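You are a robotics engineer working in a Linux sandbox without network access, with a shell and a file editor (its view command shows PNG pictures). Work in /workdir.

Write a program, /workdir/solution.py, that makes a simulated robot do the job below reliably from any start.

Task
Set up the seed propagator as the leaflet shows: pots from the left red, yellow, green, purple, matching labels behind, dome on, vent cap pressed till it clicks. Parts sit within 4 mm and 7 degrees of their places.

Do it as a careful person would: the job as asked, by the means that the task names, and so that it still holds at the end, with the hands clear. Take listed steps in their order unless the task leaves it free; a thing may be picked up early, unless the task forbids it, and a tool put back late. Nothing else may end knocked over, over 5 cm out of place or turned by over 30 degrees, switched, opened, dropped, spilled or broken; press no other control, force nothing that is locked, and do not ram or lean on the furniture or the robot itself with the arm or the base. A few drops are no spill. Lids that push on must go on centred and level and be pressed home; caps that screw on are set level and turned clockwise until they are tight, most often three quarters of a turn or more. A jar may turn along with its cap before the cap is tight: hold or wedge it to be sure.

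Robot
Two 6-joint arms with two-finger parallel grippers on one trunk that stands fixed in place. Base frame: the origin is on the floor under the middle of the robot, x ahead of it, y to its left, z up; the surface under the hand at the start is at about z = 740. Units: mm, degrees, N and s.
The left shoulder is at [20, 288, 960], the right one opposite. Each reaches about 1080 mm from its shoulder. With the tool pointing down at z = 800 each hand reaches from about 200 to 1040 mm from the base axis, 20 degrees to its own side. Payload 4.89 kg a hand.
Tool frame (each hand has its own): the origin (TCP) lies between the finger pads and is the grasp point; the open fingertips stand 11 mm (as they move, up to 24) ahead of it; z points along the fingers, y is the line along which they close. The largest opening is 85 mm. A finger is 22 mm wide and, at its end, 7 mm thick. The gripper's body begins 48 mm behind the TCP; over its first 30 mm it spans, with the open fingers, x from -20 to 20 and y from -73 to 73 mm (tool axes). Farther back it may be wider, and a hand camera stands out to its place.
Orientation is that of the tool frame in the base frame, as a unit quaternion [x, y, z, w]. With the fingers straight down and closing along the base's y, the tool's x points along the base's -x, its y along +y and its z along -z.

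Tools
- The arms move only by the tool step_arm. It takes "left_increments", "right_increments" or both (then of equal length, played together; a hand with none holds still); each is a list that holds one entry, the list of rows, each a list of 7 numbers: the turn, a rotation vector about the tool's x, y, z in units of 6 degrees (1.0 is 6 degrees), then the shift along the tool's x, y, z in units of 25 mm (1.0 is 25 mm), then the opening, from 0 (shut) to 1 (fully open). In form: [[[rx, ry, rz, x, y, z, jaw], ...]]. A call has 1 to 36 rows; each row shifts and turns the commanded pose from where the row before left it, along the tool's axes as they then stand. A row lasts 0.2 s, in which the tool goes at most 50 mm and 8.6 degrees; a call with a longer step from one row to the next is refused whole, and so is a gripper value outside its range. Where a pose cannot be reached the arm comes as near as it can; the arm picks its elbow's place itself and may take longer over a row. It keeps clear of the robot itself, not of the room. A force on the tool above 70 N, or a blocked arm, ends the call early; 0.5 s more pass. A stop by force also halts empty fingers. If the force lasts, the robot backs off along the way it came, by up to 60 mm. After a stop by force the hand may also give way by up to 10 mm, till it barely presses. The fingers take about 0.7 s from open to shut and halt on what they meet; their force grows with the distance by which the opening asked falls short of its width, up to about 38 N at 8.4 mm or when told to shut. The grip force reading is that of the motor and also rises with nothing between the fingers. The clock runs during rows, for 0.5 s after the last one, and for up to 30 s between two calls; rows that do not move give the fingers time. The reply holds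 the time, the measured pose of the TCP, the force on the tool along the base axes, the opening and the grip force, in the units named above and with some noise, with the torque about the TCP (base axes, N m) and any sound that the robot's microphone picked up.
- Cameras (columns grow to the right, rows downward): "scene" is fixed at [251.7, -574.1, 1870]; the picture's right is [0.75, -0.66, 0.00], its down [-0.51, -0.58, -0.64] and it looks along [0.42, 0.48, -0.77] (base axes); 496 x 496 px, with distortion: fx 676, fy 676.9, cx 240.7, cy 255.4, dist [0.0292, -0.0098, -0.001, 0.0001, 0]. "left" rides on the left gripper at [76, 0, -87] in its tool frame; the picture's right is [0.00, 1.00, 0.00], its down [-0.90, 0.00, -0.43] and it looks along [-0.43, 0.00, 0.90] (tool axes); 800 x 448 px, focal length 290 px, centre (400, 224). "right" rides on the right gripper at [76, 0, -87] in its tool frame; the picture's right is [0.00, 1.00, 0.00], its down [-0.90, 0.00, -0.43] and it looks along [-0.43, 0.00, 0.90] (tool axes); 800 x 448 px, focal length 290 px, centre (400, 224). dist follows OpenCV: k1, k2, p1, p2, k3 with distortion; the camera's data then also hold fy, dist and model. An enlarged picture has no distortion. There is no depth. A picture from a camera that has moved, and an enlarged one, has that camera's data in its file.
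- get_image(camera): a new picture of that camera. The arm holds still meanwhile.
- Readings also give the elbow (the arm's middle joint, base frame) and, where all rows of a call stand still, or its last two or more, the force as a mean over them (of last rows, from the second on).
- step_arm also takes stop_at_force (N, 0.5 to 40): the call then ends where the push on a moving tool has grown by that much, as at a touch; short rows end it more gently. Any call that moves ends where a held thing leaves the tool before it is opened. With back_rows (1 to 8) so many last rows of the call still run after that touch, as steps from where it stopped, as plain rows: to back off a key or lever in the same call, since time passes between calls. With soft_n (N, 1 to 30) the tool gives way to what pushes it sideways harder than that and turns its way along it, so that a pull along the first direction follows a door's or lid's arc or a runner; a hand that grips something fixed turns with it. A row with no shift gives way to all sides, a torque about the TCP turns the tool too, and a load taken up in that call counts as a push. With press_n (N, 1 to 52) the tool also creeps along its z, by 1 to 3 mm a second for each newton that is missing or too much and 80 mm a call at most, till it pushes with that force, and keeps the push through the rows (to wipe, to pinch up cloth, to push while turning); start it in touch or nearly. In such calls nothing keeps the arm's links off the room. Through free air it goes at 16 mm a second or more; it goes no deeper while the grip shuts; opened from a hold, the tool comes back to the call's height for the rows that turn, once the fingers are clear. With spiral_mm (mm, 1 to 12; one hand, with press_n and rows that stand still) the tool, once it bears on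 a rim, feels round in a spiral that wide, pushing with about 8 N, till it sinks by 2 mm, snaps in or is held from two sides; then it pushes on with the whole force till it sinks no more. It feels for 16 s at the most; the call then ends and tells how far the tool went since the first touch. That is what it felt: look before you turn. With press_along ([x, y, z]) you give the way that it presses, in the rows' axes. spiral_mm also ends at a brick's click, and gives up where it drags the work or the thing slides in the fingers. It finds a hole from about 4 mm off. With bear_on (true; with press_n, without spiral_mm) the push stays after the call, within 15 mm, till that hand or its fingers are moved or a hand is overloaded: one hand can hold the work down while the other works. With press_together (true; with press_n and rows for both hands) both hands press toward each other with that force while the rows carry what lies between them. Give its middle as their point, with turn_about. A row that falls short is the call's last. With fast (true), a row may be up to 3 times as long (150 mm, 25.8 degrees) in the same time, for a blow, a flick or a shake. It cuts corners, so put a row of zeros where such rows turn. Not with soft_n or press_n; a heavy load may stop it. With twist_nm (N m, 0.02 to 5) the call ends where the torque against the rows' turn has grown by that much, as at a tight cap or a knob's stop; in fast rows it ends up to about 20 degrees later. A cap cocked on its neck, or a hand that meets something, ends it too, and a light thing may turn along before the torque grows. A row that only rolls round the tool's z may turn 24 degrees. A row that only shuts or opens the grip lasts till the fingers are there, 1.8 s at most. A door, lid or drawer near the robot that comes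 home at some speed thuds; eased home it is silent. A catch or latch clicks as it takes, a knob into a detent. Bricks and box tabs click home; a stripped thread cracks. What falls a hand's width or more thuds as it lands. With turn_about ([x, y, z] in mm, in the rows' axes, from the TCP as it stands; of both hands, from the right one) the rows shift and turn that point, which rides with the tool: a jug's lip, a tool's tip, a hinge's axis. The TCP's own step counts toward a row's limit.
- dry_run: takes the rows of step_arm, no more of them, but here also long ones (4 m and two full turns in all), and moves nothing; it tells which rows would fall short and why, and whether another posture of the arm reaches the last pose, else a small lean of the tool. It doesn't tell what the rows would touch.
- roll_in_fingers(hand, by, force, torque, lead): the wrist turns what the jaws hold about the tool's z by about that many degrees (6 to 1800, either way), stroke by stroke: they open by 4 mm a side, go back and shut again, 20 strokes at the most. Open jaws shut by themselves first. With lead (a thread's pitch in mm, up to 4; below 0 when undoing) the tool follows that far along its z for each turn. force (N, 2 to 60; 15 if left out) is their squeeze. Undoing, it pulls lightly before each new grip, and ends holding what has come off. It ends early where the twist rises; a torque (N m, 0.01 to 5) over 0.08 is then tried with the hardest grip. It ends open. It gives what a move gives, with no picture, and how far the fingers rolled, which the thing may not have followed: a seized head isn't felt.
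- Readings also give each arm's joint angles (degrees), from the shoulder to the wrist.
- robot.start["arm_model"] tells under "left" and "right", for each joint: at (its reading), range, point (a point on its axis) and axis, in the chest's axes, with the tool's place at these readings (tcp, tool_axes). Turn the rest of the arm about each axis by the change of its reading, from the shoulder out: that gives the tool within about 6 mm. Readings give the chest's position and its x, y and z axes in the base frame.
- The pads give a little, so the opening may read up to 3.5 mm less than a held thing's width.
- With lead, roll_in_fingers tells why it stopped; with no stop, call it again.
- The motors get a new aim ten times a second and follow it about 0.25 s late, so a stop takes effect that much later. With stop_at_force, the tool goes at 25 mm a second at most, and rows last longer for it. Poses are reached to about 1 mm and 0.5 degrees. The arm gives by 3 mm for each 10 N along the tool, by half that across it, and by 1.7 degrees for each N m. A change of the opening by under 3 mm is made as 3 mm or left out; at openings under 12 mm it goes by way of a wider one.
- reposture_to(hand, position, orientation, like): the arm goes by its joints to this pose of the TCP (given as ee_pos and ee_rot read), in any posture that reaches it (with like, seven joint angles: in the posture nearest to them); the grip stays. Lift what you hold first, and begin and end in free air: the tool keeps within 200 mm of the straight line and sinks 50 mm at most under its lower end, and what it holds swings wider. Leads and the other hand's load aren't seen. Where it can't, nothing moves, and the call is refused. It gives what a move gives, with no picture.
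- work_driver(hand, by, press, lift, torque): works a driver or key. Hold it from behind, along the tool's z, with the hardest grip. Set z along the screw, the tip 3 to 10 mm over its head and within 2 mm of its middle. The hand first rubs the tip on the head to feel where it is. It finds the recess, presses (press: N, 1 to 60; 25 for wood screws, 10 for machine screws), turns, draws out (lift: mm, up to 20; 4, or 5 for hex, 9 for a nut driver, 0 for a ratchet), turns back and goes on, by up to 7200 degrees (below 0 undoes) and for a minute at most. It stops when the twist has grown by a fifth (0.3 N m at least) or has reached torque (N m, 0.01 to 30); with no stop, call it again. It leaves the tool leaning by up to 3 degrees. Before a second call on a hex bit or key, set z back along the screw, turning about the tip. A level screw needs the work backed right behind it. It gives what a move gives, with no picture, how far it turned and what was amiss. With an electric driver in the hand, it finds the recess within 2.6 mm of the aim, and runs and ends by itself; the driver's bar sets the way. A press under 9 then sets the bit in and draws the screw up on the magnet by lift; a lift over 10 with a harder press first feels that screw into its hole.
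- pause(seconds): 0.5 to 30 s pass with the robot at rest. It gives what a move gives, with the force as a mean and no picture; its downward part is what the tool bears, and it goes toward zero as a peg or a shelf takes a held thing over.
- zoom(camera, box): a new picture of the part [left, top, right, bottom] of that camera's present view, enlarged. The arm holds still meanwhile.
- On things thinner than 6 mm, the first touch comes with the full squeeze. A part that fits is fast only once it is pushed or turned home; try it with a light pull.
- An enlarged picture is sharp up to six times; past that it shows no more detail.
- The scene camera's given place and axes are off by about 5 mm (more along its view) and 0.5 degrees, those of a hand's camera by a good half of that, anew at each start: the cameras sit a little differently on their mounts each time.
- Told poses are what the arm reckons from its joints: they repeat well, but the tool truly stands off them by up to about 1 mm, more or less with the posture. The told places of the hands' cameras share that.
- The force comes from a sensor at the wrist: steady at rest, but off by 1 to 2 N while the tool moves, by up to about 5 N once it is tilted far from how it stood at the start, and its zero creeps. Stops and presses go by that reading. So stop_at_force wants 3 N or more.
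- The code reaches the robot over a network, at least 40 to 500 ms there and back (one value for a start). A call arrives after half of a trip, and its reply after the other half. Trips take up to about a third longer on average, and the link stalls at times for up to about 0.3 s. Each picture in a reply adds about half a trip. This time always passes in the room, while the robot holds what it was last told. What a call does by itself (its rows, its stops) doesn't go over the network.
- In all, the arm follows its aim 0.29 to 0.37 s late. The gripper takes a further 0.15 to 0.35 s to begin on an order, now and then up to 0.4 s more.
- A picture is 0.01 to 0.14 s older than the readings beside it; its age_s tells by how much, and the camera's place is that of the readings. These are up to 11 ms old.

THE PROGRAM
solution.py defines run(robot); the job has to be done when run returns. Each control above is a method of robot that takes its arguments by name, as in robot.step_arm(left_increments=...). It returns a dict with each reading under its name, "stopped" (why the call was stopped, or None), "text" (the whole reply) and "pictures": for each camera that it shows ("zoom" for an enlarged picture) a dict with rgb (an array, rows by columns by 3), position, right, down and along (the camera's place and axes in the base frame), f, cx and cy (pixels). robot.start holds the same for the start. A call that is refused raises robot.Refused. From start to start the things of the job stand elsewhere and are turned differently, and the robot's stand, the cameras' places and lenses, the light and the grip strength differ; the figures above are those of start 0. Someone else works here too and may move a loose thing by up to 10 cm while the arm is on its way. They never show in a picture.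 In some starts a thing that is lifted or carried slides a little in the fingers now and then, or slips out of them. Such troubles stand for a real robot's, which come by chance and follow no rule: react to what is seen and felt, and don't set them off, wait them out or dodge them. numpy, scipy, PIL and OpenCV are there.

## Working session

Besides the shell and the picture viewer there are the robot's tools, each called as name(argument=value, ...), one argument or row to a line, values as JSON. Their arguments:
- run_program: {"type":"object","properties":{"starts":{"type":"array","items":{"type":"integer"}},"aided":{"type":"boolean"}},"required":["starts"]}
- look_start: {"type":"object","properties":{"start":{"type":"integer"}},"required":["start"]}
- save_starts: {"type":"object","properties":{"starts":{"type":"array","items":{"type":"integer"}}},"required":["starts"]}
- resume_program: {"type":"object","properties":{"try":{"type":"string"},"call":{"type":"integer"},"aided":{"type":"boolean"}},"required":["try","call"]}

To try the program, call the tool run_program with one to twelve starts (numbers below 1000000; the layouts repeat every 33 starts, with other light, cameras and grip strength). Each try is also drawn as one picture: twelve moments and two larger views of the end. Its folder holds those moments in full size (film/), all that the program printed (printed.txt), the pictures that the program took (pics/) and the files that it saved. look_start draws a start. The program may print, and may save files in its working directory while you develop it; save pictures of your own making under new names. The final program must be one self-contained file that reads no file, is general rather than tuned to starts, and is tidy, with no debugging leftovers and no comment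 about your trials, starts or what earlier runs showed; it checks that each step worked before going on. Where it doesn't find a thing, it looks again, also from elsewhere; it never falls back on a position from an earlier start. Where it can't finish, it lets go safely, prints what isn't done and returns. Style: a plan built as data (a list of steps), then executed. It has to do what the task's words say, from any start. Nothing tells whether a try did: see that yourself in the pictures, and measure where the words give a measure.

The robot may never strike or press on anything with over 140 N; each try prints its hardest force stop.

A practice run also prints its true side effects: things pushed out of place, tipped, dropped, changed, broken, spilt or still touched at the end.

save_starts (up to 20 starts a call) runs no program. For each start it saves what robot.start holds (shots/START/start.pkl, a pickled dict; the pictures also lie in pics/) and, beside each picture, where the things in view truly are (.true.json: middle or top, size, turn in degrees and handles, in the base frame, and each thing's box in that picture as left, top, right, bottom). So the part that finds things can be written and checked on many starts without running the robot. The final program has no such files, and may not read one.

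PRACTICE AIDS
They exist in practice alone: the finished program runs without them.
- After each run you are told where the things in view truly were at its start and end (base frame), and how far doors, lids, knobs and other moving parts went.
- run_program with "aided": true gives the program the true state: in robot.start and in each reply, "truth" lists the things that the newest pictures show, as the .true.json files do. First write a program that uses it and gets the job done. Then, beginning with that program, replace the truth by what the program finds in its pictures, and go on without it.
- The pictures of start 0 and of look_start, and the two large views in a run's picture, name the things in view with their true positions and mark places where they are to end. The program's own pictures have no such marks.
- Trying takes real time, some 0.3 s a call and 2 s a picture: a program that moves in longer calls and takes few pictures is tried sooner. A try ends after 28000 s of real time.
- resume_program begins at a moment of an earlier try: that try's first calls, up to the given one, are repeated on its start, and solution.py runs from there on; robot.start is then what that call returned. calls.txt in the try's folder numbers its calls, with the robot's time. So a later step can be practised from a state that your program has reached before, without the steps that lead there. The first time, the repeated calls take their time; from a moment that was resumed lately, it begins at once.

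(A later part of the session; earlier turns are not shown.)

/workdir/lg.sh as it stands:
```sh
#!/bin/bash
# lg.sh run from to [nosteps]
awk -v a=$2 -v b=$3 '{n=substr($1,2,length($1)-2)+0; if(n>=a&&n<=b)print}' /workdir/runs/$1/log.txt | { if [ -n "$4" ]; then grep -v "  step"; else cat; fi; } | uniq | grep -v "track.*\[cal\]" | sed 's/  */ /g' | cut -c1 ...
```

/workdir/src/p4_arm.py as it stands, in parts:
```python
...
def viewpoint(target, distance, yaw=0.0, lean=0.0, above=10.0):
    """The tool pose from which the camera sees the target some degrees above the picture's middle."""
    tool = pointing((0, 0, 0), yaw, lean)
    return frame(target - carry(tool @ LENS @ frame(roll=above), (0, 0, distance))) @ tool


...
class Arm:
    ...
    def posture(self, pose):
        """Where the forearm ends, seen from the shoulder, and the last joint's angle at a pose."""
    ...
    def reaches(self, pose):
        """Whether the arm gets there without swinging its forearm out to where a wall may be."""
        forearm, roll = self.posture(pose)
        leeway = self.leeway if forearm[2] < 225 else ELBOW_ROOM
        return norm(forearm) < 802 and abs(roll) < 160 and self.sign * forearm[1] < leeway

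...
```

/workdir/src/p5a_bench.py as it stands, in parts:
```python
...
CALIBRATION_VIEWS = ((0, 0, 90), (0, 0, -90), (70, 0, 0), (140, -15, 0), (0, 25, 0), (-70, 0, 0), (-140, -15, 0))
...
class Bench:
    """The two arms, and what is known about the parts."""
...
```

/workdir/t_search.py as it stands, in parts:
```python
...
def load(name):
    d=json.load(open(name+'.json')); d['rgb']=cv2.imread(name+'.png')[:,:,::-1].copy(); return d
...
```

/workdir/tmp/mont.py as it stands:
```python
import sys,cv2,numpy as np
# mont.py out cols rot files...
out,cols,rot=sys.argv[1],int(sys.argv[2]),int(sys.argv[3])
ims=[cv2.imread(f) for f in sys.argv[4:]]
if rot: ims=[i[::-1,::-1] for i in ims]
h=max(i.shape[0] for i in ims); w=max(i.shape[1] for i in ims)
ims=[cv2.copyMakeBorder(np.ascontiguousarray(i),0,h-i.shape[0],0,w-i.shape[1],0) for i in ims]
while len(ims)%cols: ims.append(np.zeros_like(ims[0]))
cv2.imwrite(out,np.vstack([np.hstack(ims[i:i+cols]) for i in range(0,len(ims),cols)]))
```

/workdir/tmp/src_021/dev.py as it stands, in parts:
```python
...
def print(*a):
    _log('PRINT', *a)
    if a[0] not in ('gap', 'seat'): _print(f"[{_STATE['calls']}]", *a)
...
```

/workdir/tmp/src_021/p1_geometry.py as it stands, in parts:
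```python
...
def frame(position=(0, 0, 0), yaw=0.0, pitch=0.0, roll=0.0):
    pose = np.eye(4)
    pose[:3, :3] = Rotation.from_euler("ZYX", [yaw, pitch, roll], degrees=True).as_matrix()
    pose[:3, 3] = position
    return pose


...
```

run_program(
  starts=[100,101,102,103,104,105,106,107,108,109,110,111],
  aided=false,
)

```text
start 100: the program ran to its end; ended at 533 s after 271 calls; force stops 0; side effects: none; picture: runs/022_start100/film.png
truly, at the start (base frame, mm): stoneware trough middle [802.0, 90.0, 766.0], turned -90.0 degrees; pot plate middle [817.0, 326.0, 769.0], turned 0.0 degrees; clear dome middle [817.0, 454.0, 798.0], turned 0.0 degrees; red seedling pot middle [791.0, -212.0, 778.0], turned -88.0 degrees; tomato label middle [852.0, -123.0, 773.0], turned -88.0 degrees; yellow seedling pot middle [700.0, -129.0, 778.0], turned -88.0 degrees; pepper label middle [898.0, -207.0, 773.0], turned -88.0 degrees; green seedling pot middle [787.0, -126.0, 778.0], turned -88.0 degrees; basil label middle [856.0, -209.0, 773.0], turned -88.0 degrees; purple seedling pot middle [704.0, -215.0, 778.0], turned -88.0 degrees; eggplant label middle [894.0, -121.0, 773.0], turned -88.0 degrees; vent cap middle [942.0, -162.0, 760.0], turned -88.0 degrees; seedling board middle [814.0, -168.0, 753.0], turned -88.0 degrees; dome board middle [817.0, 390.0, 746.0], turned -90.0 degrees
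truly, at the end (base frame, mm): stoneware trough middle [802.0, 90.0, 766.0], turned -90.0 degrees; pot plate middle [802.0, 91.0, 795.0], turned -90.0 degrees; clear dome middle [801.0, 89.0, 828.0], turned -90.0 degrees; red seedling pot middle [791.0, 202.0, 775.0], turned -61.0 degrees; tomato label middle [833.0, 201.0, 800.0], turned -89.0 degrees; yellow seedling pot middle [793.0, 135.0, 775.0], turned -96.0 degrees; pepper label middle [833.0, 136.0, 800.0], turned -89.0 degrees; green seedling pot middle [792.0, 46.0, 775.0], turned -62.0 degrees; basil label middle [833.0, 46.0, 800.0], turned -90.0 degrees; purple seedling pot middle [792.0, -19.0, 775.0], turned -50.0 degrees; eggplant label middle [833.0, -20.0, 800.0], turned -90.0 degrees; vent cap middle [801.0, 89.0, 876.0], turned -68.0 degrees; dome board middle [817.0, 390.0, 746.0], turned -90.0 degrees
calls 271 cpu 101

start 101: the program ran to its end; ended at 557 s after 284 calls; force stops 0; side effects: none; picture: runs/022_start101/film.png
truly, at the start (base frame, mm): stoneware trough middle [802.0, 240.0, 766.0], turned -90.0 degrees; pot plate middle [817.0, 476.0, 769.0], turned 0.0 degrees; clear dome middle [797.0, 669.0, 798.0], turned -29.0 degrees; red seedling pot middle [792.0, -63.0, 778.0], turned -90.0 degrees; tomato label middle [857.0, 23.0, 773.0], turned -90.0 degrees; yellow seedling pot middle [705.0, 23.0, 778.0], turned -90.0 degrees; pepper label middle [899.0, -63.0, 773.0], turned -90.0 degrees; green seedling pot middle [792.0, 23.0, 778.0], turned -90.0 degrees; basil label middle [857.0, -63.0, 773.0], turned -90.0 degrees; purple seedling pot middle [705.0, -63.0, 778.0], turned -90.0 degrees; eggplant label middle [899.0, 23.0, 773.0],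 turned -90.0 degrees; vent cap middle [945.0, -20.0, 760.0], turned -90.0 degrees; dome board middle [817.0, 540.0, 746.0], turned -90.0 degrees; seedling board middle [817.0, -20.0, 753.0], turned -90.0 degrees
truly, at the end (base frame, mm): stoneware trough middle [802.0, 240.0, 766.0], turned -90.0 degrees; pot plate middle [803.0, 239.0, 795.0], turned -90.0 degrees; clear dome middle [803.0, 239.0, 828.0], turned -90.0 degrees; red seedling pot middle [793.0, 350.0, 775.0], turned -120.0 degrees; tomato label middle [834.0, 351.0, 800.0], turned -90.0 degrees; yellow seedling pot middle [794.0, 284.0, 775.0], turned -110.0 degrees; pepper label middle [834.0, 284.0, 800.0], turned -89.0 degrees; green seedling pot middle [793.0, 195.0, 775.0], turned -31.0 degrees; basil label middle [834.0, 194.0, 800.0], turned -89.0 degrees; purple seedling pot middle [793.0, 128.0, 775.0], turned -110.0 degrees; eggplant label middle [834.0, 129.0, 800.0], turned -90.0 degrees; vent cap middle [803.0, 239.0, 876.0], turned -70.0 degrees
truly, parts that move: laundry lamp switch turns from -12 (shut) to 12 (open) degrees: 12 at the start, 12 to 12 on the way, 12 at the end
[7] Trying to calibrate the left camera: too few views bear out the left camera's place.
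[13] Trying to calibrate the left camera: too few views bear out the left camera's place.
[19] Trying to calibrate the left camera: too few views bear out the left camera's place.
calls 284 cpu 119

start 102: the program ran to its end; ended at 1881 s after 960 calls; force stops 0; side effects: none; picture: runs/022_start102/film.png
truly, at the start (base frame, mm): stoneware trough middle [802.0, 140.0, 766.0], turned -90.0 degrees; pot plate middle [817.0, 376.0, 769.0], turned 0.0 degrees; clear dome middle [826.0, 498.0, 798.0], turned -178.0 degrees; red seedling pot middle [792.0, -163.0, 778.0], turned -90.0 degrees; tomato label middle [857.0, -77.0, 773.0], turned -90.0 degrees; yellow seedling pot middle [705.0, -77.0, 778.0], turned -90.0 degrees; pepper label middle [899.0, -163.0, 773.0], turned -90.0 degrees; green seedling pot middle [792.0, -77.0, 778.0], turned -90.0 degrees; basil label middle [857.0, -163.0, 773.0], turned -90.0 degrees; purple seedling pot middle [681.0, -150.0, 778.0], turned -99.0 degrees; eggplant label middle [899.0, -77.0, 773.0], turned -90.0 degrees; vent cap middle [945.0, -120.0, 760.0], turned -90.0 degrees; dome board middle [817.0, 440.0, 746.0], turned -90.0 degrees; seedling board middle [817.0, -120.0, 753.0], turned -90.0 degrees
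truly, at the end (base frame, mm): stoneware trough middle [802.0, 140.0, 766.0], turned -90.0 degrees; pot plate middle [803.0, 140.0, 795.0], turned -90.0 degrees; clear dome middle [803.0, 141.0, 828.0], turned 90.0 degrees; red seedling pot middle [793.0, 252.0, 775.0], turned -61.0 degrees; tomato label middle [834.0, 252.0, 800.0], turned -89.0 degrees; yellow seedling pot middle [794.0, 186.0, 775.0], turned -109.0 degrees; pepper label middle [834.0, 185.0, 800.0], turned -90.0 degrees; green seedling pot middle [793.0, 96.0, 775.0], turned -19.0 degrees; basil label middle [834.0, 95.0, 800.0], turned -90.0 degrees; purple seedling pot middle [793.0, 29.0, 775.0], turned -59.0 degrees; eggplant label middle [834.0, 29.0, 800.0], turned -89.0 degrees; vent cap middle [601.0, -239.0, 748.0], turned -2.0 degrees
[345] Trying to set the vent cap on: the trough is nowhere to be seen.
[432] Trying to set the vent cap on: the trough is nowhere to be seen.
[519] Trying to set the vent cap on: the trough is nowhere to be seen.
[606] Trying to set the vent cap on: the trough is nowhere to be seen.
[693] Trying to set the vent cap on: the trough is nowhere to be seen.
[780] Trying to set the vent cap on: the trough is nowhere to be seen.
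[867] Trying to set the vent cap on: the trough is nowhere to be seen.
[954] Trying to set the vent cap on: the trough is nowhere to be seen.
[960] Not done: set the vent cap on; press the vent cap home; take the hands away
calls 960 cpu 268

start 103: the program ran to its end; ended at 539 s after 285 calls; force stops 0; side effects: none; picture: runs/022_start103/film.png
truly, at the start (base frame, mm): stoneware trough middle [802.0, 140.0, 766.0], turned -90.0 degrees; pot plate middle [817.0, 376.0, 769.0], turned 0.0 degrees; clear dome middle [817.0, 504.0, 798.0], turned 0.0 degrees; red seedling pot middle [779.0, -175.0, 778.0], turned -118.0 degrees; tomato label middle [857.0, -77.0, 773.0], turned -90.0 degrees; yellow seedling pot middle [705.0, -77.0, 778.0], turned -90.0 degrees; pepper label middle [899.0, -163.0, 773.0], turned -90.0 degrees; green seedling pot middle [792.0, -77.0, 778.0], turned -90.0 degrees; basil label middle [857.0, -163.0, 773.0], turned -90.0 degrees; purple seedling pot middle [705.0, -163.0, 778.0], turned -90.0 degrees; eggplant label middle [899.0, -77.0, 773.0], turned -90.0 degrees; vent cap middle [945.0, -120.0, 760.0], turned -90.0 degrees; seedling board middle [817.0, -120.0, 753.0], turned -90.0 degrees; yellow t-shirt middle [987.0, -335.0, 746.0], its own corners (two of the hem, then the upper outer ends) [[821.0, -459.0, 742.0], [1153.0, -459.0, 742.0], [1055.0, -356.0, 745.0], [918.0, -351.0, 745.0]], the middle of its top edge [987.0, -435.0, 746.0], 51% lying open
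truly, at the end (base frame, mm): stoneware trough middle [753.0, 121.0, 766.0], turned -89.0 degrees; pot plate middle [754.0, 121.0, 795.0], turned -89.0 degrees; clear dome middle [754.0, 120.0, 828.0], turned -88.0 degrees; red seedling pot middle [741.0, 232.0, 775.0], turned -78.0 degrees; tomato label middle [782.0, 232.0, 800.0], turned -88.0 degrees; yellow seedling pot middle [743.0, 165.0, 775.0], turned -98.0 degrees; pepper label middle [783.0, 166.0, 800.0], turned -88.0 degrees; green seedling pot middle [745.0, 75.0, 775.0], turned -69.0 degrees; basil label middle [786.0, 76.0, 800.0], turned -89.0 degrees; purple seedling pot middle [746.0, 9.0, 775.0], turned -49.0 degrees; eggplant label middle [787.0, 11.0, 800.0], turned -89.0 degrees; vent cap middle [754.0, 120.0, 876.0], turned -69.0 degrees
[51] Trying to set the plate into the trough: the plate stuck 14 mm above its seat.
calls 285 cpu 107

start 104: the program ran to its end; ended at 651 s after 289 calls; force stops 0; side effects: none; picture: runs/022_start104/film.png
truly, at the start (base frame, mm): stoneware trough middle [802.0, 240.0, 766.0], turned -90.0 degrees; pot plate middle [817.0, 476.0, 769.0], turned 0.0 degrees; clear dome middle [817.0, 604.0, 798.0], turned 0.0 degrees; red seedling pot middle [792.0, -63.0, 778.0], turned -90.0 degrees; tomato label middle [857.0, 23.0, 773.0], turned -90.0 degrees; yellow seedling pot middle [705.0, 23.0, 778.0], turned -90.0 degrees; pepper label middle [899.0, -63.0, 773.0], turned -90.0 degrees; green seedling pot middle [792.0, 23.0, 778.0], turned -90.0 degrees; basil label middle [857.0, -63.0, 773.0], turned -90.0 degrees; purple seedling pot middle [705.0, -63.0, 778.0], turned -90.0 degrees; eggplant label middle [899.0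, 23.0, 773.0], turned -90.0 degrees; vent cap middle [934.0, -25.0, 760.0], turned -91.0 degrees
truly, at the end (base frame, mm): stoneware trough middle [802.0, 240.0, 766.0], turned -90.0 degrees; pot plate middle [803.0, 239.0, 795.0], turned -90.0 degrees; clear dome middle [803.0, 239.0, 828.0], turned -90.0 degrees; red seedling pot middle [792.0, 350.0, 775.0], turned -20.0 degrees; tomato label middle [834.0, 351.0, 800.0], turned -90.0 degrees; yellow seedling pot middle [792.0, 285.0, 775.0], turned -110.0 degrees; pepper label middle [834.0, 284.0, 800.0], turned -89.0 degrees; green seedling pot middle [794.0, 194.0, 775.0], turned -30.0 degrees; basil label middle [834.0, 194.0, 800.0], turned -91.0 degrees; purple seedling pot middle [793.0, 128.0, 775.0], turned -110.0 degrees; eggplant label middle [834.0, 128.0, 800.0], turned -90.0 degrees; vent cap middle [803.0, 239.0, 876.0], turned -81.0 degrees
[7] Trying to calibrate the left camera: too few views bear out the left camera's place.
[13] Trying to calibrate the left camera: too few views bear out the left camera's place.
[19] Trying to calibrate the left camera: too few views bear out the left camera's place.
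[25] Trying to calibrate the left camera: too few views bear out the left camera's place.
calls 289 cpu 121

start 105: the program ran to its end; ended at 604 s after 259 calls; force stops 0; side effects: none; picture: runs/022_start105/film.png
truly, at the start (base frame, mm): stoneware trough middle [802.0, 140.0, 766.0], turned -90.0 degrees; pot plate middle [817.0, 376.0, 769.0], turned 0.0 degrees; clear dome middle [817.0, 504.0, 798.0], turned 0.0 degrees; red seedling pot middle [792.0, -163.0, 778.0], turned -90.0 degrees; tomato label middle [857.0, -77.0, 773.0], turned -90.0 degrees; yellow seedling pot middle [705.0, -77.0, 778.0], turned -90.0 degrees; pepper label middle [899.0, -163.0, 773.0], turned -90.0 degrees; green seedling pot middle [792.0, -77.0, 778.0], turned -90.0 degrees; basil label middle [857.0, -163.0, 773.0], turned -90.0 degrees; purple seedling pot middle [705.0, -163.0, 778.0], turned -90.0 degrees; eggplant label middle [899.0, -77.0, 773.0], turned -90.0 degrees; vent cap middle [945.0, -120.0, 760.0], turned -90.0 degrees; seedling board middle [817.0, -120.0, 753.0], turned -90.0 degrees; yellow t-shirt middle [987.0, -335.0, 746.0], its own corners (two of the hem, then the upper outer ends) [[821.0, -459.0, 742.0], [1153.0, -459.0, 742.0], [1055.0, -356.0, 745.0], [918.0, -351.0, 745.0]], the middle of its top edge [987.0, -435.0, 746.0], 51% lying open; dome board middle [817.0, 440.0, 746.0], turned -90.0 degrees
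truly, at the end (base frame, mm): stoneware trough middle [802.0, 140.0, 766.0], turned -90.0 degrees; pot plate middle [803.0, 140.0, 795.0], turned -90.0 degrees; clear dome middle [801.0, 140.0, 828.0], turned -90.0 degrees; red seedling pot middle [793.0, 251.0, 775.0], turned -60.0 degrees; tomato label middle [834.0, 252.0, 800.0], turned -89.0 degrees; yellow seedling pot middle [793.0, 186.0, 775.0], turned -100.0 degrees; pepper label middle [834.0, 186.0, 800.0], turned -90.0 degrees; green seedling pot middle [792.0, 96.0, 775.0], turned -20.0 degrees; basil label middle [834.0, 96.0, 800.0], turned -91.0 degrees; purple seedling pot middle [793.0, 29.0, 775.0], turned -110.0 degrees; eggplant label middle [833.0, 29.0, 800.0], turned -89.0 degrees; vent cap middle [801.0, 140.0, 876.0], turned -71.0 degrees
calls 259 cpu 101

start 106: the program ran to its end; ended at 678 s after 333 calls; force stops 0; side effects: none; picture: runs/022_start106/film.png
truly, at the start (base frame, mm): stoneware trough middle [852.0, 40.0, 766.0], turned -90.0 degrees; pot plate middle [867.0, 276.0, 769.0], turned 0.0 degrees; clear dome middle [867.0, 404.0, 798.0], turned 0.0 degrees; red seedling pot middle [842.0, -263.0, 778.0], turned -90.0 degrees; tomato label middle [907.0, -177.0, 773.0], turned -90.0 degrees; yellow seedling pot middle [755.0, -177.0, 778.0], turned -90.0 degrees; pepper label middle [949.0, -263.0, 773.0], turned -90.0 degrees; green seedling pot middle [830.0, -186.0, 778.0], turned 162.0 degrees; basil label middle [907.0, -263.0, 773.0], turned -90.0 degrees; purple seedling pot middle [755.0, -263.0, 778.0], turned -90.0 degrees; eggplant label middle [949.0, -177.0, 773.0], turned -90.0 degrees; vent cap middle [995.0, -220.0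, 760.0], turned -90.0 degrees
truly, at the end (base frame, mm): stoneware trough middle [852.0, 40.0, 766.0], turned -90.0 degrees; pot plate middle [852.0, 40.0, 795.0], turned -90.0 degrees; clear dome middle [852.0, 40.0, 828.0], turned -90.0 degrees; red seedling pot middle [843.0, 151.0, 775.0], turned -51.0 degrees; tomato label middle [884.0, 151.0, 800.0], turned -91.0 degrees; yellow seedling pot middle [842.0, 86.0, 775.0], turned -97.0 degrees; pepper label middle [884.0, 84.0, 800.0], turned -90.0 degrees; green seedling pot middle [842.0, -5.0, 775.0], turned -169.0 degrees; basil label middle [883.0, -5.0, 800.0], turned -90.0 degrees; purple seedling pot middle [841.0, -71.0, 775.0], turned -40.0 degrees; eggplant label middle [882.0, -71.0, 800.0], turned -90.0 degrees; vent cap middle [852.0, 40.0, 876.0], turned -81.0 degrees
[239] Trying to put the dome on: the dome doesn't show in the fingers.
[243] Trying to put the dome on: the dome doesn't show in the fingers.
[247] Trying to put the dome on: the dome doesn't show in the fingers.
[274] Trying to put the dome on: the dome can't be lined up from this grasp.
[281] Trying to put the dome on: the dome had to be laid aside for a new grasp.
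calls 333 cpu 140

start 107: the program ran to its end; ended at 621 s after 255 calls; force stops 0; side effects: none; picture: runs/022_start107/film.png
truly, at the start (base frame, mm): stoneware trough middle [802.0, 140.0, 766.0], turned -90.0 degrees; pot plate middle [805.0, 388.0, 769.0], turned -1.0 degrees; clear dome middle [822.0, 544.0, 798.0], turned 3.0 degrees; red seedling pot middle [780.0, -171.0, 778.0], turned -171.0 degrees; tomato label middle [852.0, -67.0, 773.0], turned -88.0 degrees; yellow seedling pot middle [700.0, -72.0, 778.0], turned -88.0 degrees; pepper label middle [897.0, -152.0, 773.0], turned -88.0 degrees; green seedling pot middle [777.0, -74.0, 778.0], turned 129.0 degrees; basil label middle [855.0, -153.0, 773.0], turned -88.0 degrees; purple seedling pot middle [703.0, -158.0, 778.0], turned -88.0 degrees; eggplant label middle [894.0, -66.0, 773.0], turned -88.0 degrees; vent cap middle [941.0, -107.0, 760.0], turned -88.0 degrees; seedling board middle [813.0, -111.0, 753.0], turned -88.0 degrees; yellow t-shirt middle [987.0, -335.0, 746.0], its own corners (two of the hem, then the upper outer ends) [[821.0, -459.0, 742.0], [1153.0, -459.0, 742.0], [1055.0, -356.0, 745.0], [918.0, -351.0, 745.0]], the middle of its top edge [987.0, -435.0, 746.0], 51% lying open
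truly, at the end (base frame, mm): stoneware trough middle [802.0, 140.0, 766.0], turned -90.0 degrees; pot plate middle [803.0, 140.0, 795.0], turned -90.0 degrees; clear dome middle [802.0, 140.0, 828.0], turned -90.0 degrees; red seedling pot middle [793.0, 251.0, 775.0], turned -141.0 degrees; tomato label middle [834.0, 251.0, 800.0], turned -90.0 degrees; yellow seedling pot middle [793.0, 185.0, 775.0], turned -98.0 degrees; pepper label middle [834.0, 185.0, 800.0], turned -90.0 degrees; green seedling pot middle [793.0, 95.0, 775.0], turned 149.0 degrees; basil label middle [834.0, 95.0, 800.0], turned -89.0 degrees; purple seedling pot middle [793.0, 29.0, 775.0], turned -108.0 degrees; eggplant label middle [833.0, 29.0, 800.0], turned -90.0 degrees; vent cap middle [802.0, 140.0, 877.0], turned -68.0 degrees
calls 255 cpu 100

start 108: the program ran to its end; ended at 562 s after 259 calls; force stops 0; side effects: none; picture: runs/022_start108/film.png
truly, at the start (base frame, mm): stoneware trough middle [802.0, 140.0, 766.0], turned -90.0 degrees; pot plate middle [817.0, 376.0, 769.0], turned 0.0 degrees; clear dome middle [836.0, 531.0, 798.0], turned -162.0 degrees; red seedling pot middle [792.0, -163.0, 778.0], turned -90.0 degrees; tomato label middle [857.0, -77.0, 773.0], turned -90.0 degrees; yellow seedling pot middle [705.0, -77.0, 778.0], turned -90.0 degrees; pepper label middle [899.0, -163.0, 773.0], turned -90.0 degrees; green seedling pot middle [792.0, -77.0, 778.0], turned -90.0 degrees; basil label middle [857.0, -163.0, 773.0], turned -90.0 degrees; purple seedling pot middle [705.0, -163.0, 778.0], turned -90.0 degrees; eggplant label middle [899.0, -77.0, 773.0], turned -90.0 degrees; vent cap middle [945.0, -120.0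, 760.0], turned -90.0 degrees; dome board middle [817.0, 440.0, 746.0], turned -90.0 degrees; seedling board middle [817.0, -120.0, 753.0], turned -90.0 degrees; yellow t-shirt middle [987.0, -335.0, 746.0], its own corners (two of the hem, then the upper outer ends) [[821.0, -459.0, 742.0], [1153.0, -459.0, 742.0], [1055.0, -356.0, 745.0], [918.0, -351.0, 745.0]], the middle of its top edge [987.0, -435.0, 746.0], 51% lying open
truly, at the end (base frame, mm): stoneware trough middle [802.0, 140.0, 766.0], turned -90.0 degrees; pot plate middle [802.0, 140.0, 795.0], turned -90.0 degrees; clear dome middle [802.0, 139.0, 828.0], turned -90.0 degrees; red seedling pot middle [792.0, 251.0, 775.0], turned -61.0 degrees; tomato label middle [833.0, 251.0, 800.0], turned -89.0 degrees; yellow seedling pot middle [791.0, 185.0, 775.0], turned -100.0 degrees; pepper label middle [833.0, 185.0, 800.0], turned -89.0 degrees; green seedling pot middle [792.0, 95.0, 775.0], turned -70.0 degrees; basil label middle [833.0, 95.0, 800.0], turned -88.0 degrees; purple seedling pot middle [792.0, 29.0, 775.0], turned -51.0 degrees; eggplant label middle [832.0, 29.0, 800.0], turned -90.0 degrees; vent cap middle [802.0, 139.0, 877.0], turned -71.0 degrees
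calls 259 cpu 101

start 109: the program ran to its end; ended at 525 s after 276 calls; force stops 0; side effects: none; picture: runs/022_start109/film.png
truly, at the start (base frame, mm): stoneware trough middle [852.0, 40.0, 766.0], turned -90.0 degrees; pot plate middle [867.0, 276.0, 769.0], turned 0.0 degrees; clear dome middle [867.0, 404.0, 798.0], turned 0.0 degrees; red seedling pot middle [842.0, -263.0, 778.0], turned -90.0 degrees; tomato label middle [907.0, -177.0, 773.0], turned -90.0 degrees; yellow seedling pot middle [755.0, -177.0, 778.0], turned -90.0 degrees; pepper label middle [949.0, -263.0, 773.0], turned -90.0 degrees; green seedling pot middle [830.0, -180.0, 778.0], turned -176.0 degrees; basil label middle [907.0, -263.0, 773.0], turned -90.0 degrees; purple seedling pot middle [755.0, -263.0, 778.0], turned -90.0 degrees; eggplant label middle [949.0, -177.0, 773.0], turned -90.0 degrees; vent cap middle [995.0, -220.0, 760.0], turned -90.0 degrees; dome board middle [867.0, 340.0, 746.0], turned -90.0 degrees
truly, at the end (base frame, mm): stoneware trough middle [852.0, 40.0, 766.0], turned -90.0 degrees; pot plate middle [853.0, 41.0, 795.0], turned -90.0 degrees; clear dome middle [853.0, 40.0, 828.0], turned -90.0 degrees; red seedling pot middle [843.0, 151.0, 775.0], turned -50.0 degrees; tomato label middle [884.0, 151.0, 800.0], turned -90.0 degrees; yellow seedling pot middle [844.0, 85.0, 775.0], turned -97.0 degrees; pepper label middle [884.0, 85.0, 800.0], turned -90.0 degrees; green seedling pot middle [843.0, -5.0, 775.0], turned -146.0 degrees; basil label middle [884.0, -4.0, 800.0], turned -91.0 degrees; purple seedling pot middle [843.0, -71.0, 775.0], turned -40.0 degrees; eggplant label middle [884.0, -70.0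, 800.0], turned -90.0 degrees; vent cap middle [853.0, 40.0, 876.0], turned -80.0 degrees
calls 276 cpu 106

start 110: the program ran to its end; ended at 696 s after 285 calls; force stops 0; side effects: none; picture: runs/022_start110/film.png
truly, at the start (base frame, mm): stoneware trough middle [802.0, 140.0, 766.0], turned -90.0 degrees; pot plate middle [817.0, 376.0, 769.0], turned 0.0 degrees; clear dome middle [817.0, 504.0, 798.0], turned 0.0 degrees; red seedling pot middle [789.0, -160.0, 778.0], turned -4.0 degrees; tomato label middle [855.0, -63.0, 773.0], turned -91.0 degrees; yellow seedling pot middle [693.0, -70.0, 778.0], turned 16.0 degrees; pepper label middle [895.0, -150.0, 773.0], turned -91.0 degrees; green seedling pot middle [790.0, -62.0, 778.0], turned -91.0 degrees; basil label middle [853.0, -149.0, 773.0], turned -91.0 degrees; purple seedling pot middle [707.0, -156.0, 778.0], turned -37.0 degrees; eggplant label middle [897.0, -64.0, 773.0], turned -91.0 degrees; vent cap middle [942.0, -108.0, 760.0], turned -91.0 degrees; dome board middle [817.0, 440.0, 746.0], turned -90.0 degrees; seedling board middle [814.0, -106.0, 753.0], turned -91.0 degrees
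truly, at the end (base frame, mm): stoneware trough middle [714.0, 144.0, 766.0], turned -89.0 degrees; pot plate middle [715.0, 143.0, 795.0], turned -89.0 degrees; clear dome middle [714.0, 143.0, 828.0], turned -89.0 degrees; red seedling pot middle [704.0, 254.0, 775.0], turned 37.0 degrees; tomato label middle [744.0, 255.0, 800.0], turned -88.0 degrees; yellow seedling pot middle [705.0, 187.0, 775.0], turned 7.0 degrees; pepper label middle [745.0, 188.0, 800.0], turned -88.0 degrees; green seedling pot middle [706.0, 99.0, 775.0], turned -70.0 degrees; basil label middle [747.0, 99.0, 800.0], turned -90.0 degrees; purple seedling pot middle [706.0, 32.0, 775.0], turned 4.0 degrees; eggplant label middle [747.0, 33.0, 800.0], turned -88.0 degrees; vent cap middle [714.0, 142.0, 877.0], turned -80.0 degrees
[55] Trying to set the plate into the trough: the plate stuck 13 mm above its seat.
calls 285 cpu 110

start 111: the program ran to its end; ended at 620 s after 276 calls; force stops 0; side effects: none; picture: runs/022_start111/film.png
truly, at the start (base frame, mm): stoneware trough middle [802.0, 140.0, 766.0], turned -90.0 degrees; pot plate middle [817.0, 376.0, 769.0], turned 0.0 degrees; clear dome middle [817.0, 504.0, 798.0], turned 0.0 degrees; red seedling pot middle [792.0, -163.0, 778.0], turned -90.0 degrees; tomato label middle [857.0, -77.0, 773.0], turned -90.0 degrees; yellow seedling pot middle [705.0, -77.0, 778.0], turned -90.0 degrees; pepper label middle [899.0, -163.0, 773.0], turned -90.0 degrees; green seedling pot middle [805.0, -70.0, 778.0], turned 29.0 degrees; basil label middle [857.0, -163.0, 773.0], turned -90.0 degrees; purple seedling pot middle [681.0, -154.0, 778.0], turned 60.0 degrees; eggplant label middle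 [899.0, -77.0, 773.0], turned -90.0 degrees; vent cap middle [945.0, -120.0, 760.0], turned -90.0 degrees; yellow t-shirt middle [987.0, -335.0, 746.0], its own corners (two of the hem, then the upper outer ends) [[821.0, -459.0, 742.0], [1153.0, -459.0, 742.0], [1055.0, -356.0, 745.0], [918.0, -351.0, 745.0]], the middle of its top edge [987.0, -435.0, 746.0], 51% lying open; seedling board middle [817.0, -120.0, 753.0], turned -90.0 degrees
truly, at the end (base frame, mm): stoneware trough middle [802.0, 140.0, 766.0], turned -90.0 degrees; pot plate middle [803.0, 140.0, 795.0], turned -90.0 degrees; clear dome middle [802.0, 140.0, 828.0], turned -90.0 degrees; red seedling pot middle [793.0, 251.0, 775.0], turned -63.0 degrees; tomato label middle [834.0, 250.0, 800.0], turned -90.0 degrees; yellow seedling pot middle [793.0, 185.0, 775.0], turned -100.0 degrees; pepper label middle [834.0, 185.0, 800.0], turned -89.0 degrees; green seedling pot middle [792.0, 95.0, 775.0], turned 49.0 degrees; basil label middle [834.0, 95.0, 800.0], turned -90.0 degrees; purple seedling pot middle [793.0, 29.0, 775.0], turned 39.0 degrees; eggplant label middle [833.0, 28.0, 800.0], turned -90.0 degrees; vent cap middle [802.0, 140.0, 876.0], turned -71.0 degrees
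[224] Trying to put the dome on: the dome slipped out of the fingers.
calls 276 cpu 117
```

```bash
cd /workdir && ./lg.sh 022_start102 236 275 | grep -v "search trough" | cut -c1-140 | head -44; ./lg.sh 022_start104 1 34 x | cut -c1-120 | grep -v "search.*pot" | head -30
```

```text
[236] step left 17 [806.6, 140.5, 912.9] F [0.0, 0.7, -1.9] w 37.9 t 493.7 
[237] track dome OK h0.91 s0.90 c1.00 m0.68 [806.8 140. 818.6] 90.7 t0.2 
[238] track propagator OK h0.57 s0.62 c1.00 m0.54 [803.2 140.8 742.5] -89.6 t0.0 
[238] track plate OK h0.25 s0.90 c1.00 m0.70 [805. 141.4 780.7] -89.3 t0.0 
[239] step left 5 [805.4, 142.2, 894.5] F [0.5, 0.4, -1.1] w 37.9 t 497.1 
[240] track dome OK h0.87 s0.97 c1.00 m0.72 [805.6 142.7 800.2] 90.7 t0.3 
[241] track propagator OK h0.55 s0.61 c1.00 m0.50 [802.7 140.9 742.4] -89.6 t0.0 
[241] track plate OK h0.24 s0.87 c1.00 m0.64 [804.6 141.6 780.7] -89.2 t0.0 
[242] step left 1 [804.8, 141.7, 895.5] F [0.7, 0.5, -1.3] w 37.9 t 499.9 
[243] track dome OK h0.88 s0.94 c1.00 m0.73 [804.8 141.2 800.9] 90.8 t0.2 
[243] track dome OK h0.88 s0.93 c1.00 m0.73 [804.8 141.2 800.9] 90.8 t0.3 
[244] track propagator OK h0.53 s0.61 c1.00 m0.51 [802.9 140.7 742.3] -89.6 t0.0 
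[244] track plate OK h0.24 s0.92 c1.00 m0.66 [804.8 141.3 780.6] -89.3 t0.0 
[245] step left 11 {'stop_at_force': 6.0} [804.1, 141.6, 879.0] F [-0.1, 0.1, -0.2] w 37.9 t 504.8 stopped in row 11 (left hand): TOUCH 
[245] PRINT gap dome -0.2
[246] step left 1 [804.1, 141.6, 879.0] F [0.1, 0.3, -0.8] w 43.9 t 506.6 
[247] step left 8 [803.8, 141.3, 923.8] F [0.4, 0.2, -0.4] w 43.9 t 509.1 
[248] track propagator OK h0.54 s0.59 c1.00 m0.50 [803. 140.9 742.3] -89.6 t0.0 
[248] track plate OK h0.21 s0.71 c1.00 m0.62 [806.2 142.4 780.2] -89.2 t0.0 
[248] track dome OK h0.81 s0.73 c1.00 m0.68 [804.5 141.2 784.7] 90.3 t0.0 
[248] track dome OK h0.78 s0.91 c1.00 m0.70 [805.6 141.6 784.1] 90.8 t0.5 
[248] PRINT seat dome [ 0.8 -0.6 4. ] 0.5 True
[248] route cap 8 [-4. -1. 27.] right w 38 slant 15 rel 15 yaw 10 turn -70 1s
[249] step left 13 [449.6, 349.1, 999.1] F [0.5, 0.4, -0.1] w 85.2 t 514.5 
[250] step right 16 [948.8, -118.1, 813.0] F [-0.7, 1.3, -0.3] w 50.4 t 518.7 
[251] track cap OK h1.00 s0.94 c0.92 m0.63 [ 945. -120.1 751.5] -0.0 t0.0 
[251] track cap OK h1.00 s0.94 c0.92 m0.64 [ 945. -120.1 751.5] 0.0 t0.1 
[251] route cap 8 [-4. -1. 27.] right w 38 slant 15 rel 15 yaw 10 turn -70 0s
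[252] step right 1 [940.8, -120.8, 811.8] F [-0.4, 0.6, 0.1] w 50.4 t 520.8 
[253] track cap OK h1.00 s0.92 c0.92 m0.63 [ 944.8 -120.3 751.4] -0.0 t0.0 
[253] track cap OK h1.00 s0.92 c0.92 m0.64 [ 944.8 -120.3 751.4] -0.0 t0.1 
[254] step right 1 [941.3, -121.2, 797.7] F [-0.1, 1.1, -0.3] w 50.4 t 522.4 
[255] step right 7 {'stop_at_force': 6.0} [940.7, -120.5, 778.3] F [0.2, 0.6, -0.4] w 50.4 t 524.7 
[256] track cap OK h1.00 s0.97 c0.89 m0.67 [ 944.9 -120.1 751.6] 0.0 t0.1 
[256] track cap OK h1.00 s0.97 c0.89 m0.67 [ 944.9 -120.1 751.6] -0.0 t0.1 
[257] step right 1 [940.8, -120.6, 778.5] F [0.0, 0.6, -0.4] w 37.2 t 527.3 
[258] step right 6 [940.6, -120.5, 796.1] F [-0.4, 1.3, -0.9] w 37.2 t 529.4 
[259] step right 7 [940.8, -120.7, 860.5] F [-0.6, 0.9, -1.0] w 37.2 t 532.3 
[260] step right 14 [802.5, 139.3, 929.4] F [0.1, 1.1, -0.8] w 37.2 t 535.9 
[261] track cap OK h0.79 s1.00 c1.00 m0.74 [805.6 141.5 902.9] 20.9 t0.3 
[261] track cap OK h0.79 s1.00 c1.00 m0.74 [805.5 141.5 903. ] 20.9 t0.4 
[262] track propagator no h0.33 s0.46 c1.00 m0.40 [800.5 140. 740.7] -90.0 t0.0 
[263] step right 24 [448.6, -350.4, 998.1] F [-0.2, 1.2, -1.4] w 37.2 t 543.2 
[264] step left 11 [787.5, 293.2, 1015.0] F [0.2, 0.8, -0.8] w 85.2 t 546.4 
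[3] search plate OK h1.00 s0.94 c1.00 m0.75 [827.2 478. 752.7] -0.3 t0.4 
[7] track plate OK h0.98 s0.92 c1.00 m0.81 [812.1 476.9 750.4] -0.2 t0.3 
[7] PRINT Trying to calibrate the left camera: too few views bear out the left camera's place.
[9] search plate OK h1.00 s0.94 c1.00 m0.75 [827. 477.7 752.8] -0.2 t0.4 
[13] track plate OK h0.98 s0.93 c1.00 m0.81 [812.3 476.8 750.5] -0.2 t0.3 
[13] PRINT Trying to calibrate the left camera: too few views bear out the left camera's place.
[15] search plate OK h1.00 s0.94 c1.00 m0.76 [826.9 478.1 752.8] -0.3 t0.4 
[19] track plate OK h0.98 s0.95 c1.00 m0.80 [812.3 476.8 750.3] -0.2 t0.3 
[19] PRINT Trying to calibrate the left camera: too few views bear out the left camera's place.
[21] search plate OK h1.00 s0.94 c1.00 m0.75 [827. 478. 752.7] -0.3 t0.4 
[25] track plate OK h0.98 s0.94 c1.00 m0.80 [812.3 477. 750.3] -0.2 t0.3 
[25] PRINT Trying to calibrate the left camera: too few views bear out the left camera's place.
[27] search plate OK h1.00 s0.94 c1.00 m0.74 [826.9 478.2 752.6] -0.3 t0.6 
```

```bash
cd /workdir && ./lg.sh 022_start104 1 7 | cut -c1-120; ./lg.sh 022_start104 26 36 | grep -v "search" | cut -c1-150 | head -14;  ./lg.sh 022_start102 30 236 x | grep "propagator\|trough" | cut -c1-100 | awk 'NR%3==1'; python3 tmp/mont.py tmp/a.jpg 2 0 runs/022_start102/ov{238,248,262,265}.jpg
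```

```text
[1] step right 8 [449.9, -350.3, 1000.1] F [-0.3, -0.3, 0.0] w 85.3 t 2.5 
[2] step left 12 [780.5, 351.1, 1079.8] F [0.2, -0.4, 0.2] w 85.3 t 5.8 
[3] search plate OK h1.00 s0.94 c1.00 m0.75 [827.2 478. 752.7] -0.3 t0.4 
[3] search red pot no h0.00 s0.00 c0.00 m0.00 [0. 0. 0.] 0.0 t0.0 
[3] search yellow pot no h0.00 s0.00 c0.00 m0.00 [0. 0. 0.] 0.0 t0.0 
[3] search green pot no h0.00 s0.00 c0.00 m0.00 [0. 0. 0.] 0.0 t0.0 
[3] search purple pot no h0.00 s0.00 c0.00 m0.00 [0. 0. 0.] 0.0 t0.0 
[4] step left 12 [757.3, 478.4, 928.8] F [0.3, 1.1, 1.1] w 85.3 t 11.9 
[6] step left 23 [789.3, 446.6, 936.3] F [-0.3, 1.5, 0.8] w 85.3 t 17.9 
[7] track plate OK h0.98 s0.92 c1.00 m0.81 [812.1 476.9 750.4] -0.2 t0.3 
[7] PRINT Trying to calibrate the left camera: too few views bear out the left camera's place.
[26] step left 30 [780.8, 350.9, 1080.6] F [1.3, 1.4, 0.0] w 85.3 t 84.6 
[28] step left 12 [831.0, 387.4, 942.6] F [0.4, -0.5, 0.6] w 85.3 t 90.8 
[30] step left 13 [828.1, 482.1, 942.4] F [-0.1, 0.7, -0.9] w 85.3 t 94.8 
[32] step left 13 [757.7, 478.2, 929.1] F [0.4, 1.3, 1.8] w 85.3 t 98.8 
[34] step left 13 [827.9, 473.5, 942.4] F [-0.3, 0.6, -0.2] w 85.3 t 102.8 
[36] step left 13 [788.9, 446.8, 936.0] F [-0.1, 0.5, 0.0] w 85.3 t 106.8 
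[31] search trough OK h1.00 s0.99 c0.98 m0.75 [804.8 142. 742.4] 90.8 t0.2 
[41] search trough OK h0.77 s0.87 c0.73 m0.77 [804.9 142.9 742.3] 90.7 t0.2 
[45] track trough OK h1.00 s0.73 c0.87 m0.60 [803.6 141.2 742.4] -89.3 t0.2 
[63] track propagator OK h0.70 s0.93 c1.00 m0.70 [803.8 141.1 742.8] -89.3 t0.0 
[82] track propagator OK h0.35 s0.93 c1.00 m0.70 [801.2 139.7 740.1] -90.0 t0.0 
[101] track propagator OK h0.36 s0.93 c1.00 m0.76 [803.6 141. 742.7] -89.1 t0.0 
[120] track propagator OK h0.21 s0.99 c1.00 m0.79 [803.8 141.1 742.5] -89.2 t0.0 
[139] track propagator OK h0.15 s0.94 c1.00 m0.71 [801.2 139.8 740.6] -90.0 t0.0 
[161] track propagator OK h0.29 s0.95 c1.00 m0.81 [804.8 140.1 742.6] -89.3 t0.0 
[182] track propagator OK h0.31 s0.92 c1.00 m0.73 [802.2 139.8 740. ] -90.1 t0.1 
[202] track propagator OK h0.36 s0.90 c1.00 m0.76 [802.1 139.7 740. ] -90.2 t0.0 
[222] track propagator OK h0.24 s0.90 c1.00 m0.77 [802.1 139.4 739.9] -90.2 t0.0 
```

View /workdir/tmp/a.jpg

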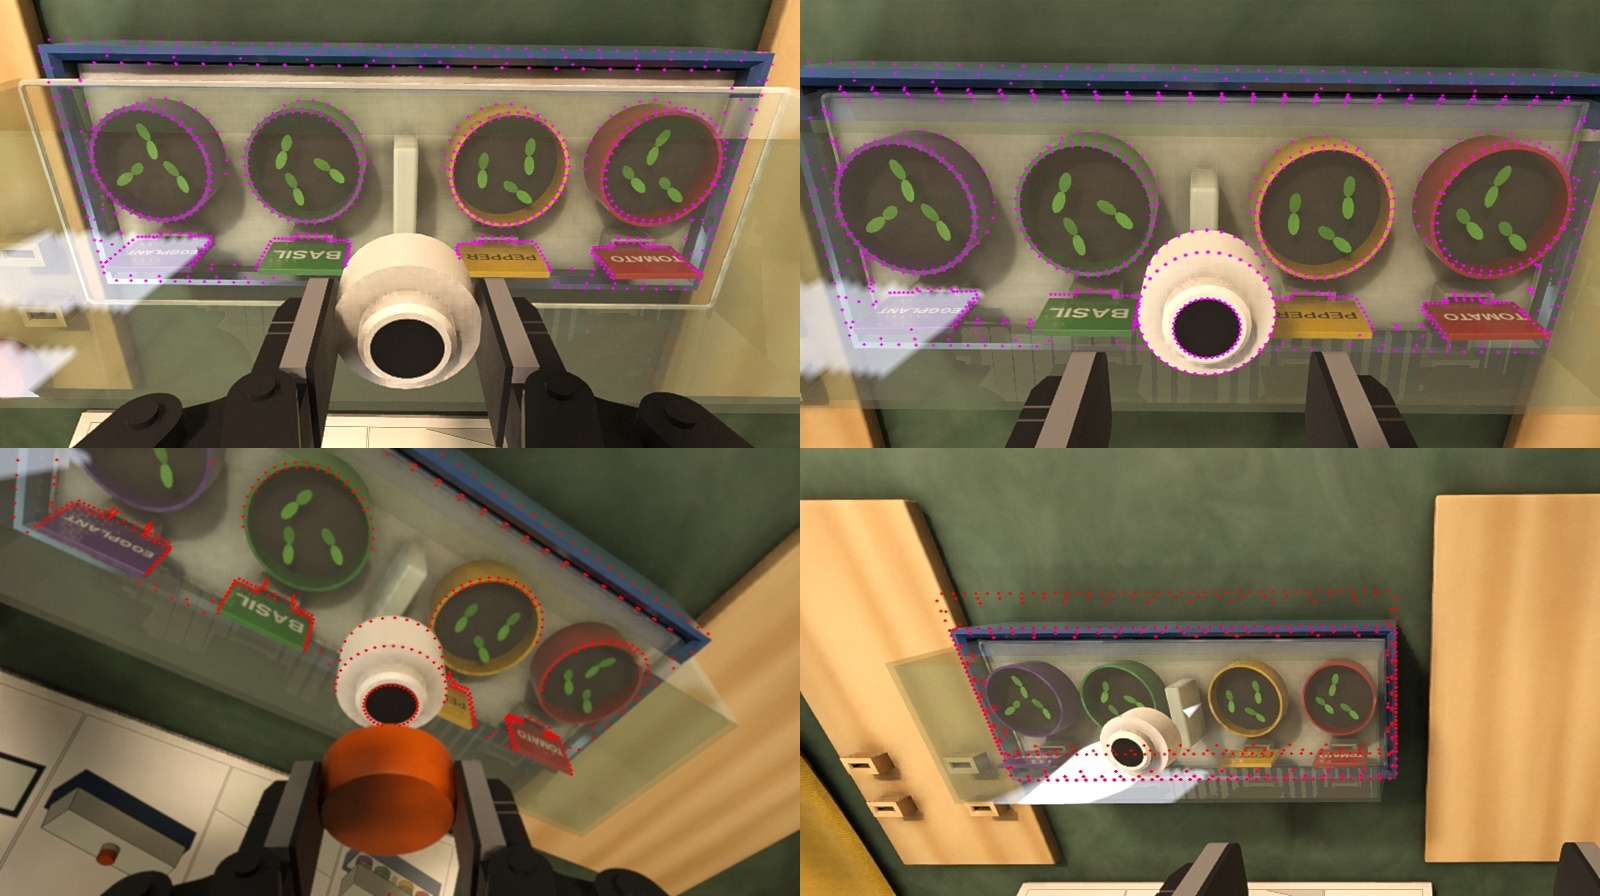

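```bash
cd /workdir && for s in 100 101 102 103 104 105 106 107 108 109 110 111; do echo "$s $(grep -h "\] mount" runs/022_start$s/log.txt | sed -n '2p;4p' | sed 's/  */ /g; s/.*misfit/misfit/; s/\[(.*//' | paste -sd' ') $(grep "track trough" runs/022_start$s/log.txt | head -1 | sed 's/  */ /g' | cut -d' ' -f6-) | prop: $(grep "track propagator" runs/022_start$s/log.txt | tail -9 | grep -o " s[01]\.[0-9]*" | paste -sd'' )"; done; ./lg.sh 022_start102 264 300 x | grep trough | cut -c1-100 | head -14; ./lg.sh 022_start102 1 18 | cut -c1-130 | grep -v "pot"
```

```text
100 misfit 0.22 5  misfit 0.39 28  s0.98 c0.84 m0.76 [802.7 90.4 739.6] -89.9 t0.1  | prop: 
101 misfit 0.42 5  misfit 0.26 28  s0.98 c0.91 m0.78 [802.9 239.5 739.4] -90.1 t0.1  | prop: 
102 misfit 0.28 3  misfit 0.45 28  s0.65 c0.86 m0.59 [803.8 141.4 742.4] -89.2 t0.3  | prop: 
103 misfit 0.31 3  misfit 0.21 28  s0.97 c0.89 m0.73 [803.5 139.6 740. ] -89.9 t0.2  | prop: 
104 misfit 0.27 5  misfit 0.24 28  s0.98 c0.92 m0.79 [804.1 240.2 740.4] -90.0 t0.2  | prop: 
105 misfit 0.35 4  misfit 0.34 28  s0.99 c0.90 m0.78 [803.2 140.4 741.1] -89.9 t0.1  | prop: 
106 misfit 0.38 5  misfit 0.21 28  s0.88 c0.85 m0.75 [851.9 40.9 740. ] -90.1 t0.1  | prop: 
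107 misfit 0.18 4  misfit 0.32 28  s0.94 c0.91 m0.75 [801.7 139.5 740.5] -89.8 t0.1  | prop: 
108 misfit 0.24 4  misfit 0.33 28  s0.91 c0.71 m0.76 [801.6 140.9 741. ] -89.8 t0.0  | prop: 
109 misfit 0.3 5  misfit 0.23 28  s0.98 c0.89 m0.73 [852.5 40.2 740.3] -90.0 t0.1  | prop: 
110 misfit 0.21 3  misfit 0.37 28  s0.99 c0.86 m0.78 [800.8 138.9 740. ] -90.1 t0.2  | prop: 
111 misfit 0.25 4  misfit 0.42 28  s0.99 c0.91 m0.79 [800.8 140.4 739.1] -90.1 t0.2  | prop: 
[269] search trough OK h1.00 s0.83 c0.50 m0.39 [806.6 141.5 741.3] 90.7 t0.1 
[269] search trough OK h0.84 s0.52 c0.50 m0.26 [784.9 141.7 741. ] 90.6 t0.1 
[269] track trough no h0.92 s0.58 c0.37 m0.27 [806.4 141.8 742.2] 90.7 t0.5 
[269] track trough no h0.95 s0.43 c0.30 m0.14 [784.6 141.5 742.1] 90.7 t0.5 
[275] search trough OK h1.00 s0.71 c0.50 m0.36 [807.1 141.6 741. ] 90.8 t0.2 
[275] search trough OK h1.00 s0.57 c0.42 m0.24 [783.2 145.5 739.6] 90.7 t0.1 
[275] track trough no h1.00 s0.61 c0.32 m0.19 [807.3 142. 741.2] 90.6 t0.5 
[275] track trough no h1.00 s0.38 c0.34 m0.16 [788.6 145.6 738.9] 89.8 t1.8 
[281] search trough OK h1.00 s0.84 c0.50 m0.37 [806.8 141.6 741.2] 90.7 t0.1 
[281] search trough OK h0.96 s0.53 c0.47 m0.27 [786.1 144.7 739.8] 90.7 t0.0 
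[281] track trough no h0.99 s0.63 c0.32 m0.21 [807.1 141.7 740.9] 90.7 t0.5 
[281] track trough no h0.99 s0.41 c0.29 m0.17 [787.8 142.4 742.3] 90.7 t1.7 
[287] search trough no h0.00 s0.00 c0.00 m0.00 [0. 0. 0.] 0.0 t0.0 
[293] search trough no h0.00 s0.00 c0.00 m0.00 [0. 0. 0.] 0.0 t0.0 
[1] step right 8 [449.6, -350.2, 1000.1] F [0.8, 0.4, -0.5] w 85.2 t 2.4 
[2] step left 12 [779.8, 351.3, 1079.5] F [0.1, 0.0, -1.0] w 85.2 t 5.6 
[3] search plate OK h1.00 s0.98 c1.00 m0.80 [815.5 375.5 753.8] 0.1 t0.5 
[4] step left 12 [820.1, 285.2, 944.2] F [0.3, 0.2, -0.1] w 85.2 t 11.7 
[6] step left 7 [745.3, 375.3, 930.0] F [-0.1, -2.1, -0.5] w 85.2 t 14.5 
[8] step left 23 [778.5, 343.9, 937.2] F [0.0, -0.3, -0.6] w 85.2 t 20.3 
[9] track plate OK h1.00 s0.97 c1.00 m0.81 [822.3 377.8 755.2] 0.2 t0.3 
[9] mount [-4.3 3.48 1.42] [-0.01 0.44 -0.41] misfit 0.28 3 [('plate', '')]
[9] mount [-4.36 3.5 1.31] [-0.02 0.46 -0.45] misfit 0.28 3 [('plate', '')]
[10] step left 22 [449.8, 351.2, 999.5] F [1.0, 0.3, -0.4] w 85.2 t 26.7 
[11] step right 12 [759.7, -140.0, 1067.6] F [0.3, 0.4, -0.2] w 85.2 t 30.1 
[12] search plate no h1.00 s0.28 c1.00 m0.30 [820.3 40.1 759.1] -89.1 t0.4 
[13] step right 7 [747.8, -30.6, 947.4] F [0.5, -0.3, -0.8] w 85.2 t 35.6 
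[15] step right 8 [747.0, -211.1, 947.9] F [-0.1, 0.2, -0.8] w 85.2 t 38.4 
[17] step right 13 [744.9, -116.7, 946.6] F [0.6, -0.4, -0.2] w 85.2 t 42.2 paste: option requires an argument -- 'd'
Try 'paste --help' for more information.
paste: option requires an argument -- 'd'
Try 'paste --help' for more information.
paste: option requires an argument -- 'd'
Try 'paste --help' for more information.
paste: option requires an argument -- 'd'
Try 'paste --help' for more information.
paste: option requires an argument -- 'd'
Try 'paste --help' for more information.
paste: option requires an argument -- 'd'
Try 'paste --help' for more information.
paste: option requires an argument -- 'd'
Try 'paste --help' for more information.
paste: option requires an argument -- 'd'
Try 'paste --help' for more information.
paste: option requires an argument -- 'd'
Try 'paste --help' for more information.
paste: option requires an argument -- 'd'
Try 'paste --help' for more information.
paste: option requires an argument -- 'd'
Try 'paste --help' for more information.
paste: option requires an argument -- 'd'
Try 'paste --help' for more information.
```

```bash
cd /workdir && cat > t_cal.py <<'EOF'
from harness import *
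class R:
    start=pickle.load(open('shots/0/start.pkl','rb')); Refused=Exception
b=Bench(R)
for side,places in (('left',[(817,376),(817,476),(867,276),(817,326),(760,560),(900,540),(950,300),(730,400)]),('right',[(750,-120),(800,-220),(750,-20)])):
  for x,y in places:
    arm=b.arms[side]; c=np.array([x,y,769.]); arm.leeway=max(45,arm.sign*(c-arm.shoulder)[1]+120)
    out=[]
    for yaw,lean,aside in CALIBRATION_VIEWS:
        r=[]
        for d in (270,250,230,210):
            p=viewpoint(c,d,yaw,lean)@frame((0,aside,0)); fa,roll=arm.posture(p)
            r.append('+' if arm.reaches(p) else 'R' if norm(fa)>=802 else 'w' if abs(roll)>=160 else 'e')
        out.append(''.join(r))
    print(side,x,y,out)
EOF
python3 t_cal.py; grep -n "225" src/*.py | cut -c1-150
```

```text
left 817 376 ['eeee', '++++', 'eeee', 'eeee', '++++', '++++', '++++']
left 817 476 ['eeee', '++++', '+++e', 'eeee', '++++', '++++', '++++']
left 867 276 ['eeee', '++++', '++++', 'eeee', '++++', '++++', '++++']
left 817 326 ['eeee', '++++', '++ee', 'eeee', '++++', '++++', '++++']
left 760 560 ['eeee', '++++', '++++', 'eeee', '++++', '++++', '++++']
left 900 540 ['eeee', '++++', '++++', 'eeee', '++++', '++++', '++++']
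left 950 300 ['RRRR', 'RRRR', 'RRRR', 'eeee', '++++', 'RRRR', '++++']
left 730 400 ['eeee', '++++', '+eee', 'eeee', '++++', '++++', '++++']
right 750 -120 ['++++', '++++', '++++', '++++', '++++', '++++', '++++']
right 800 -220 ['++++', '++++', '++++', '++++', '++++', '++++', '++++']
right 750 -20 ['++++', '++++', '++++', '++++', '++++', '++++', '++++']
src/p4_arm.py:97:        leeway = self.leeway if forearm[2] < 225 else ELBOW_ROOM
```

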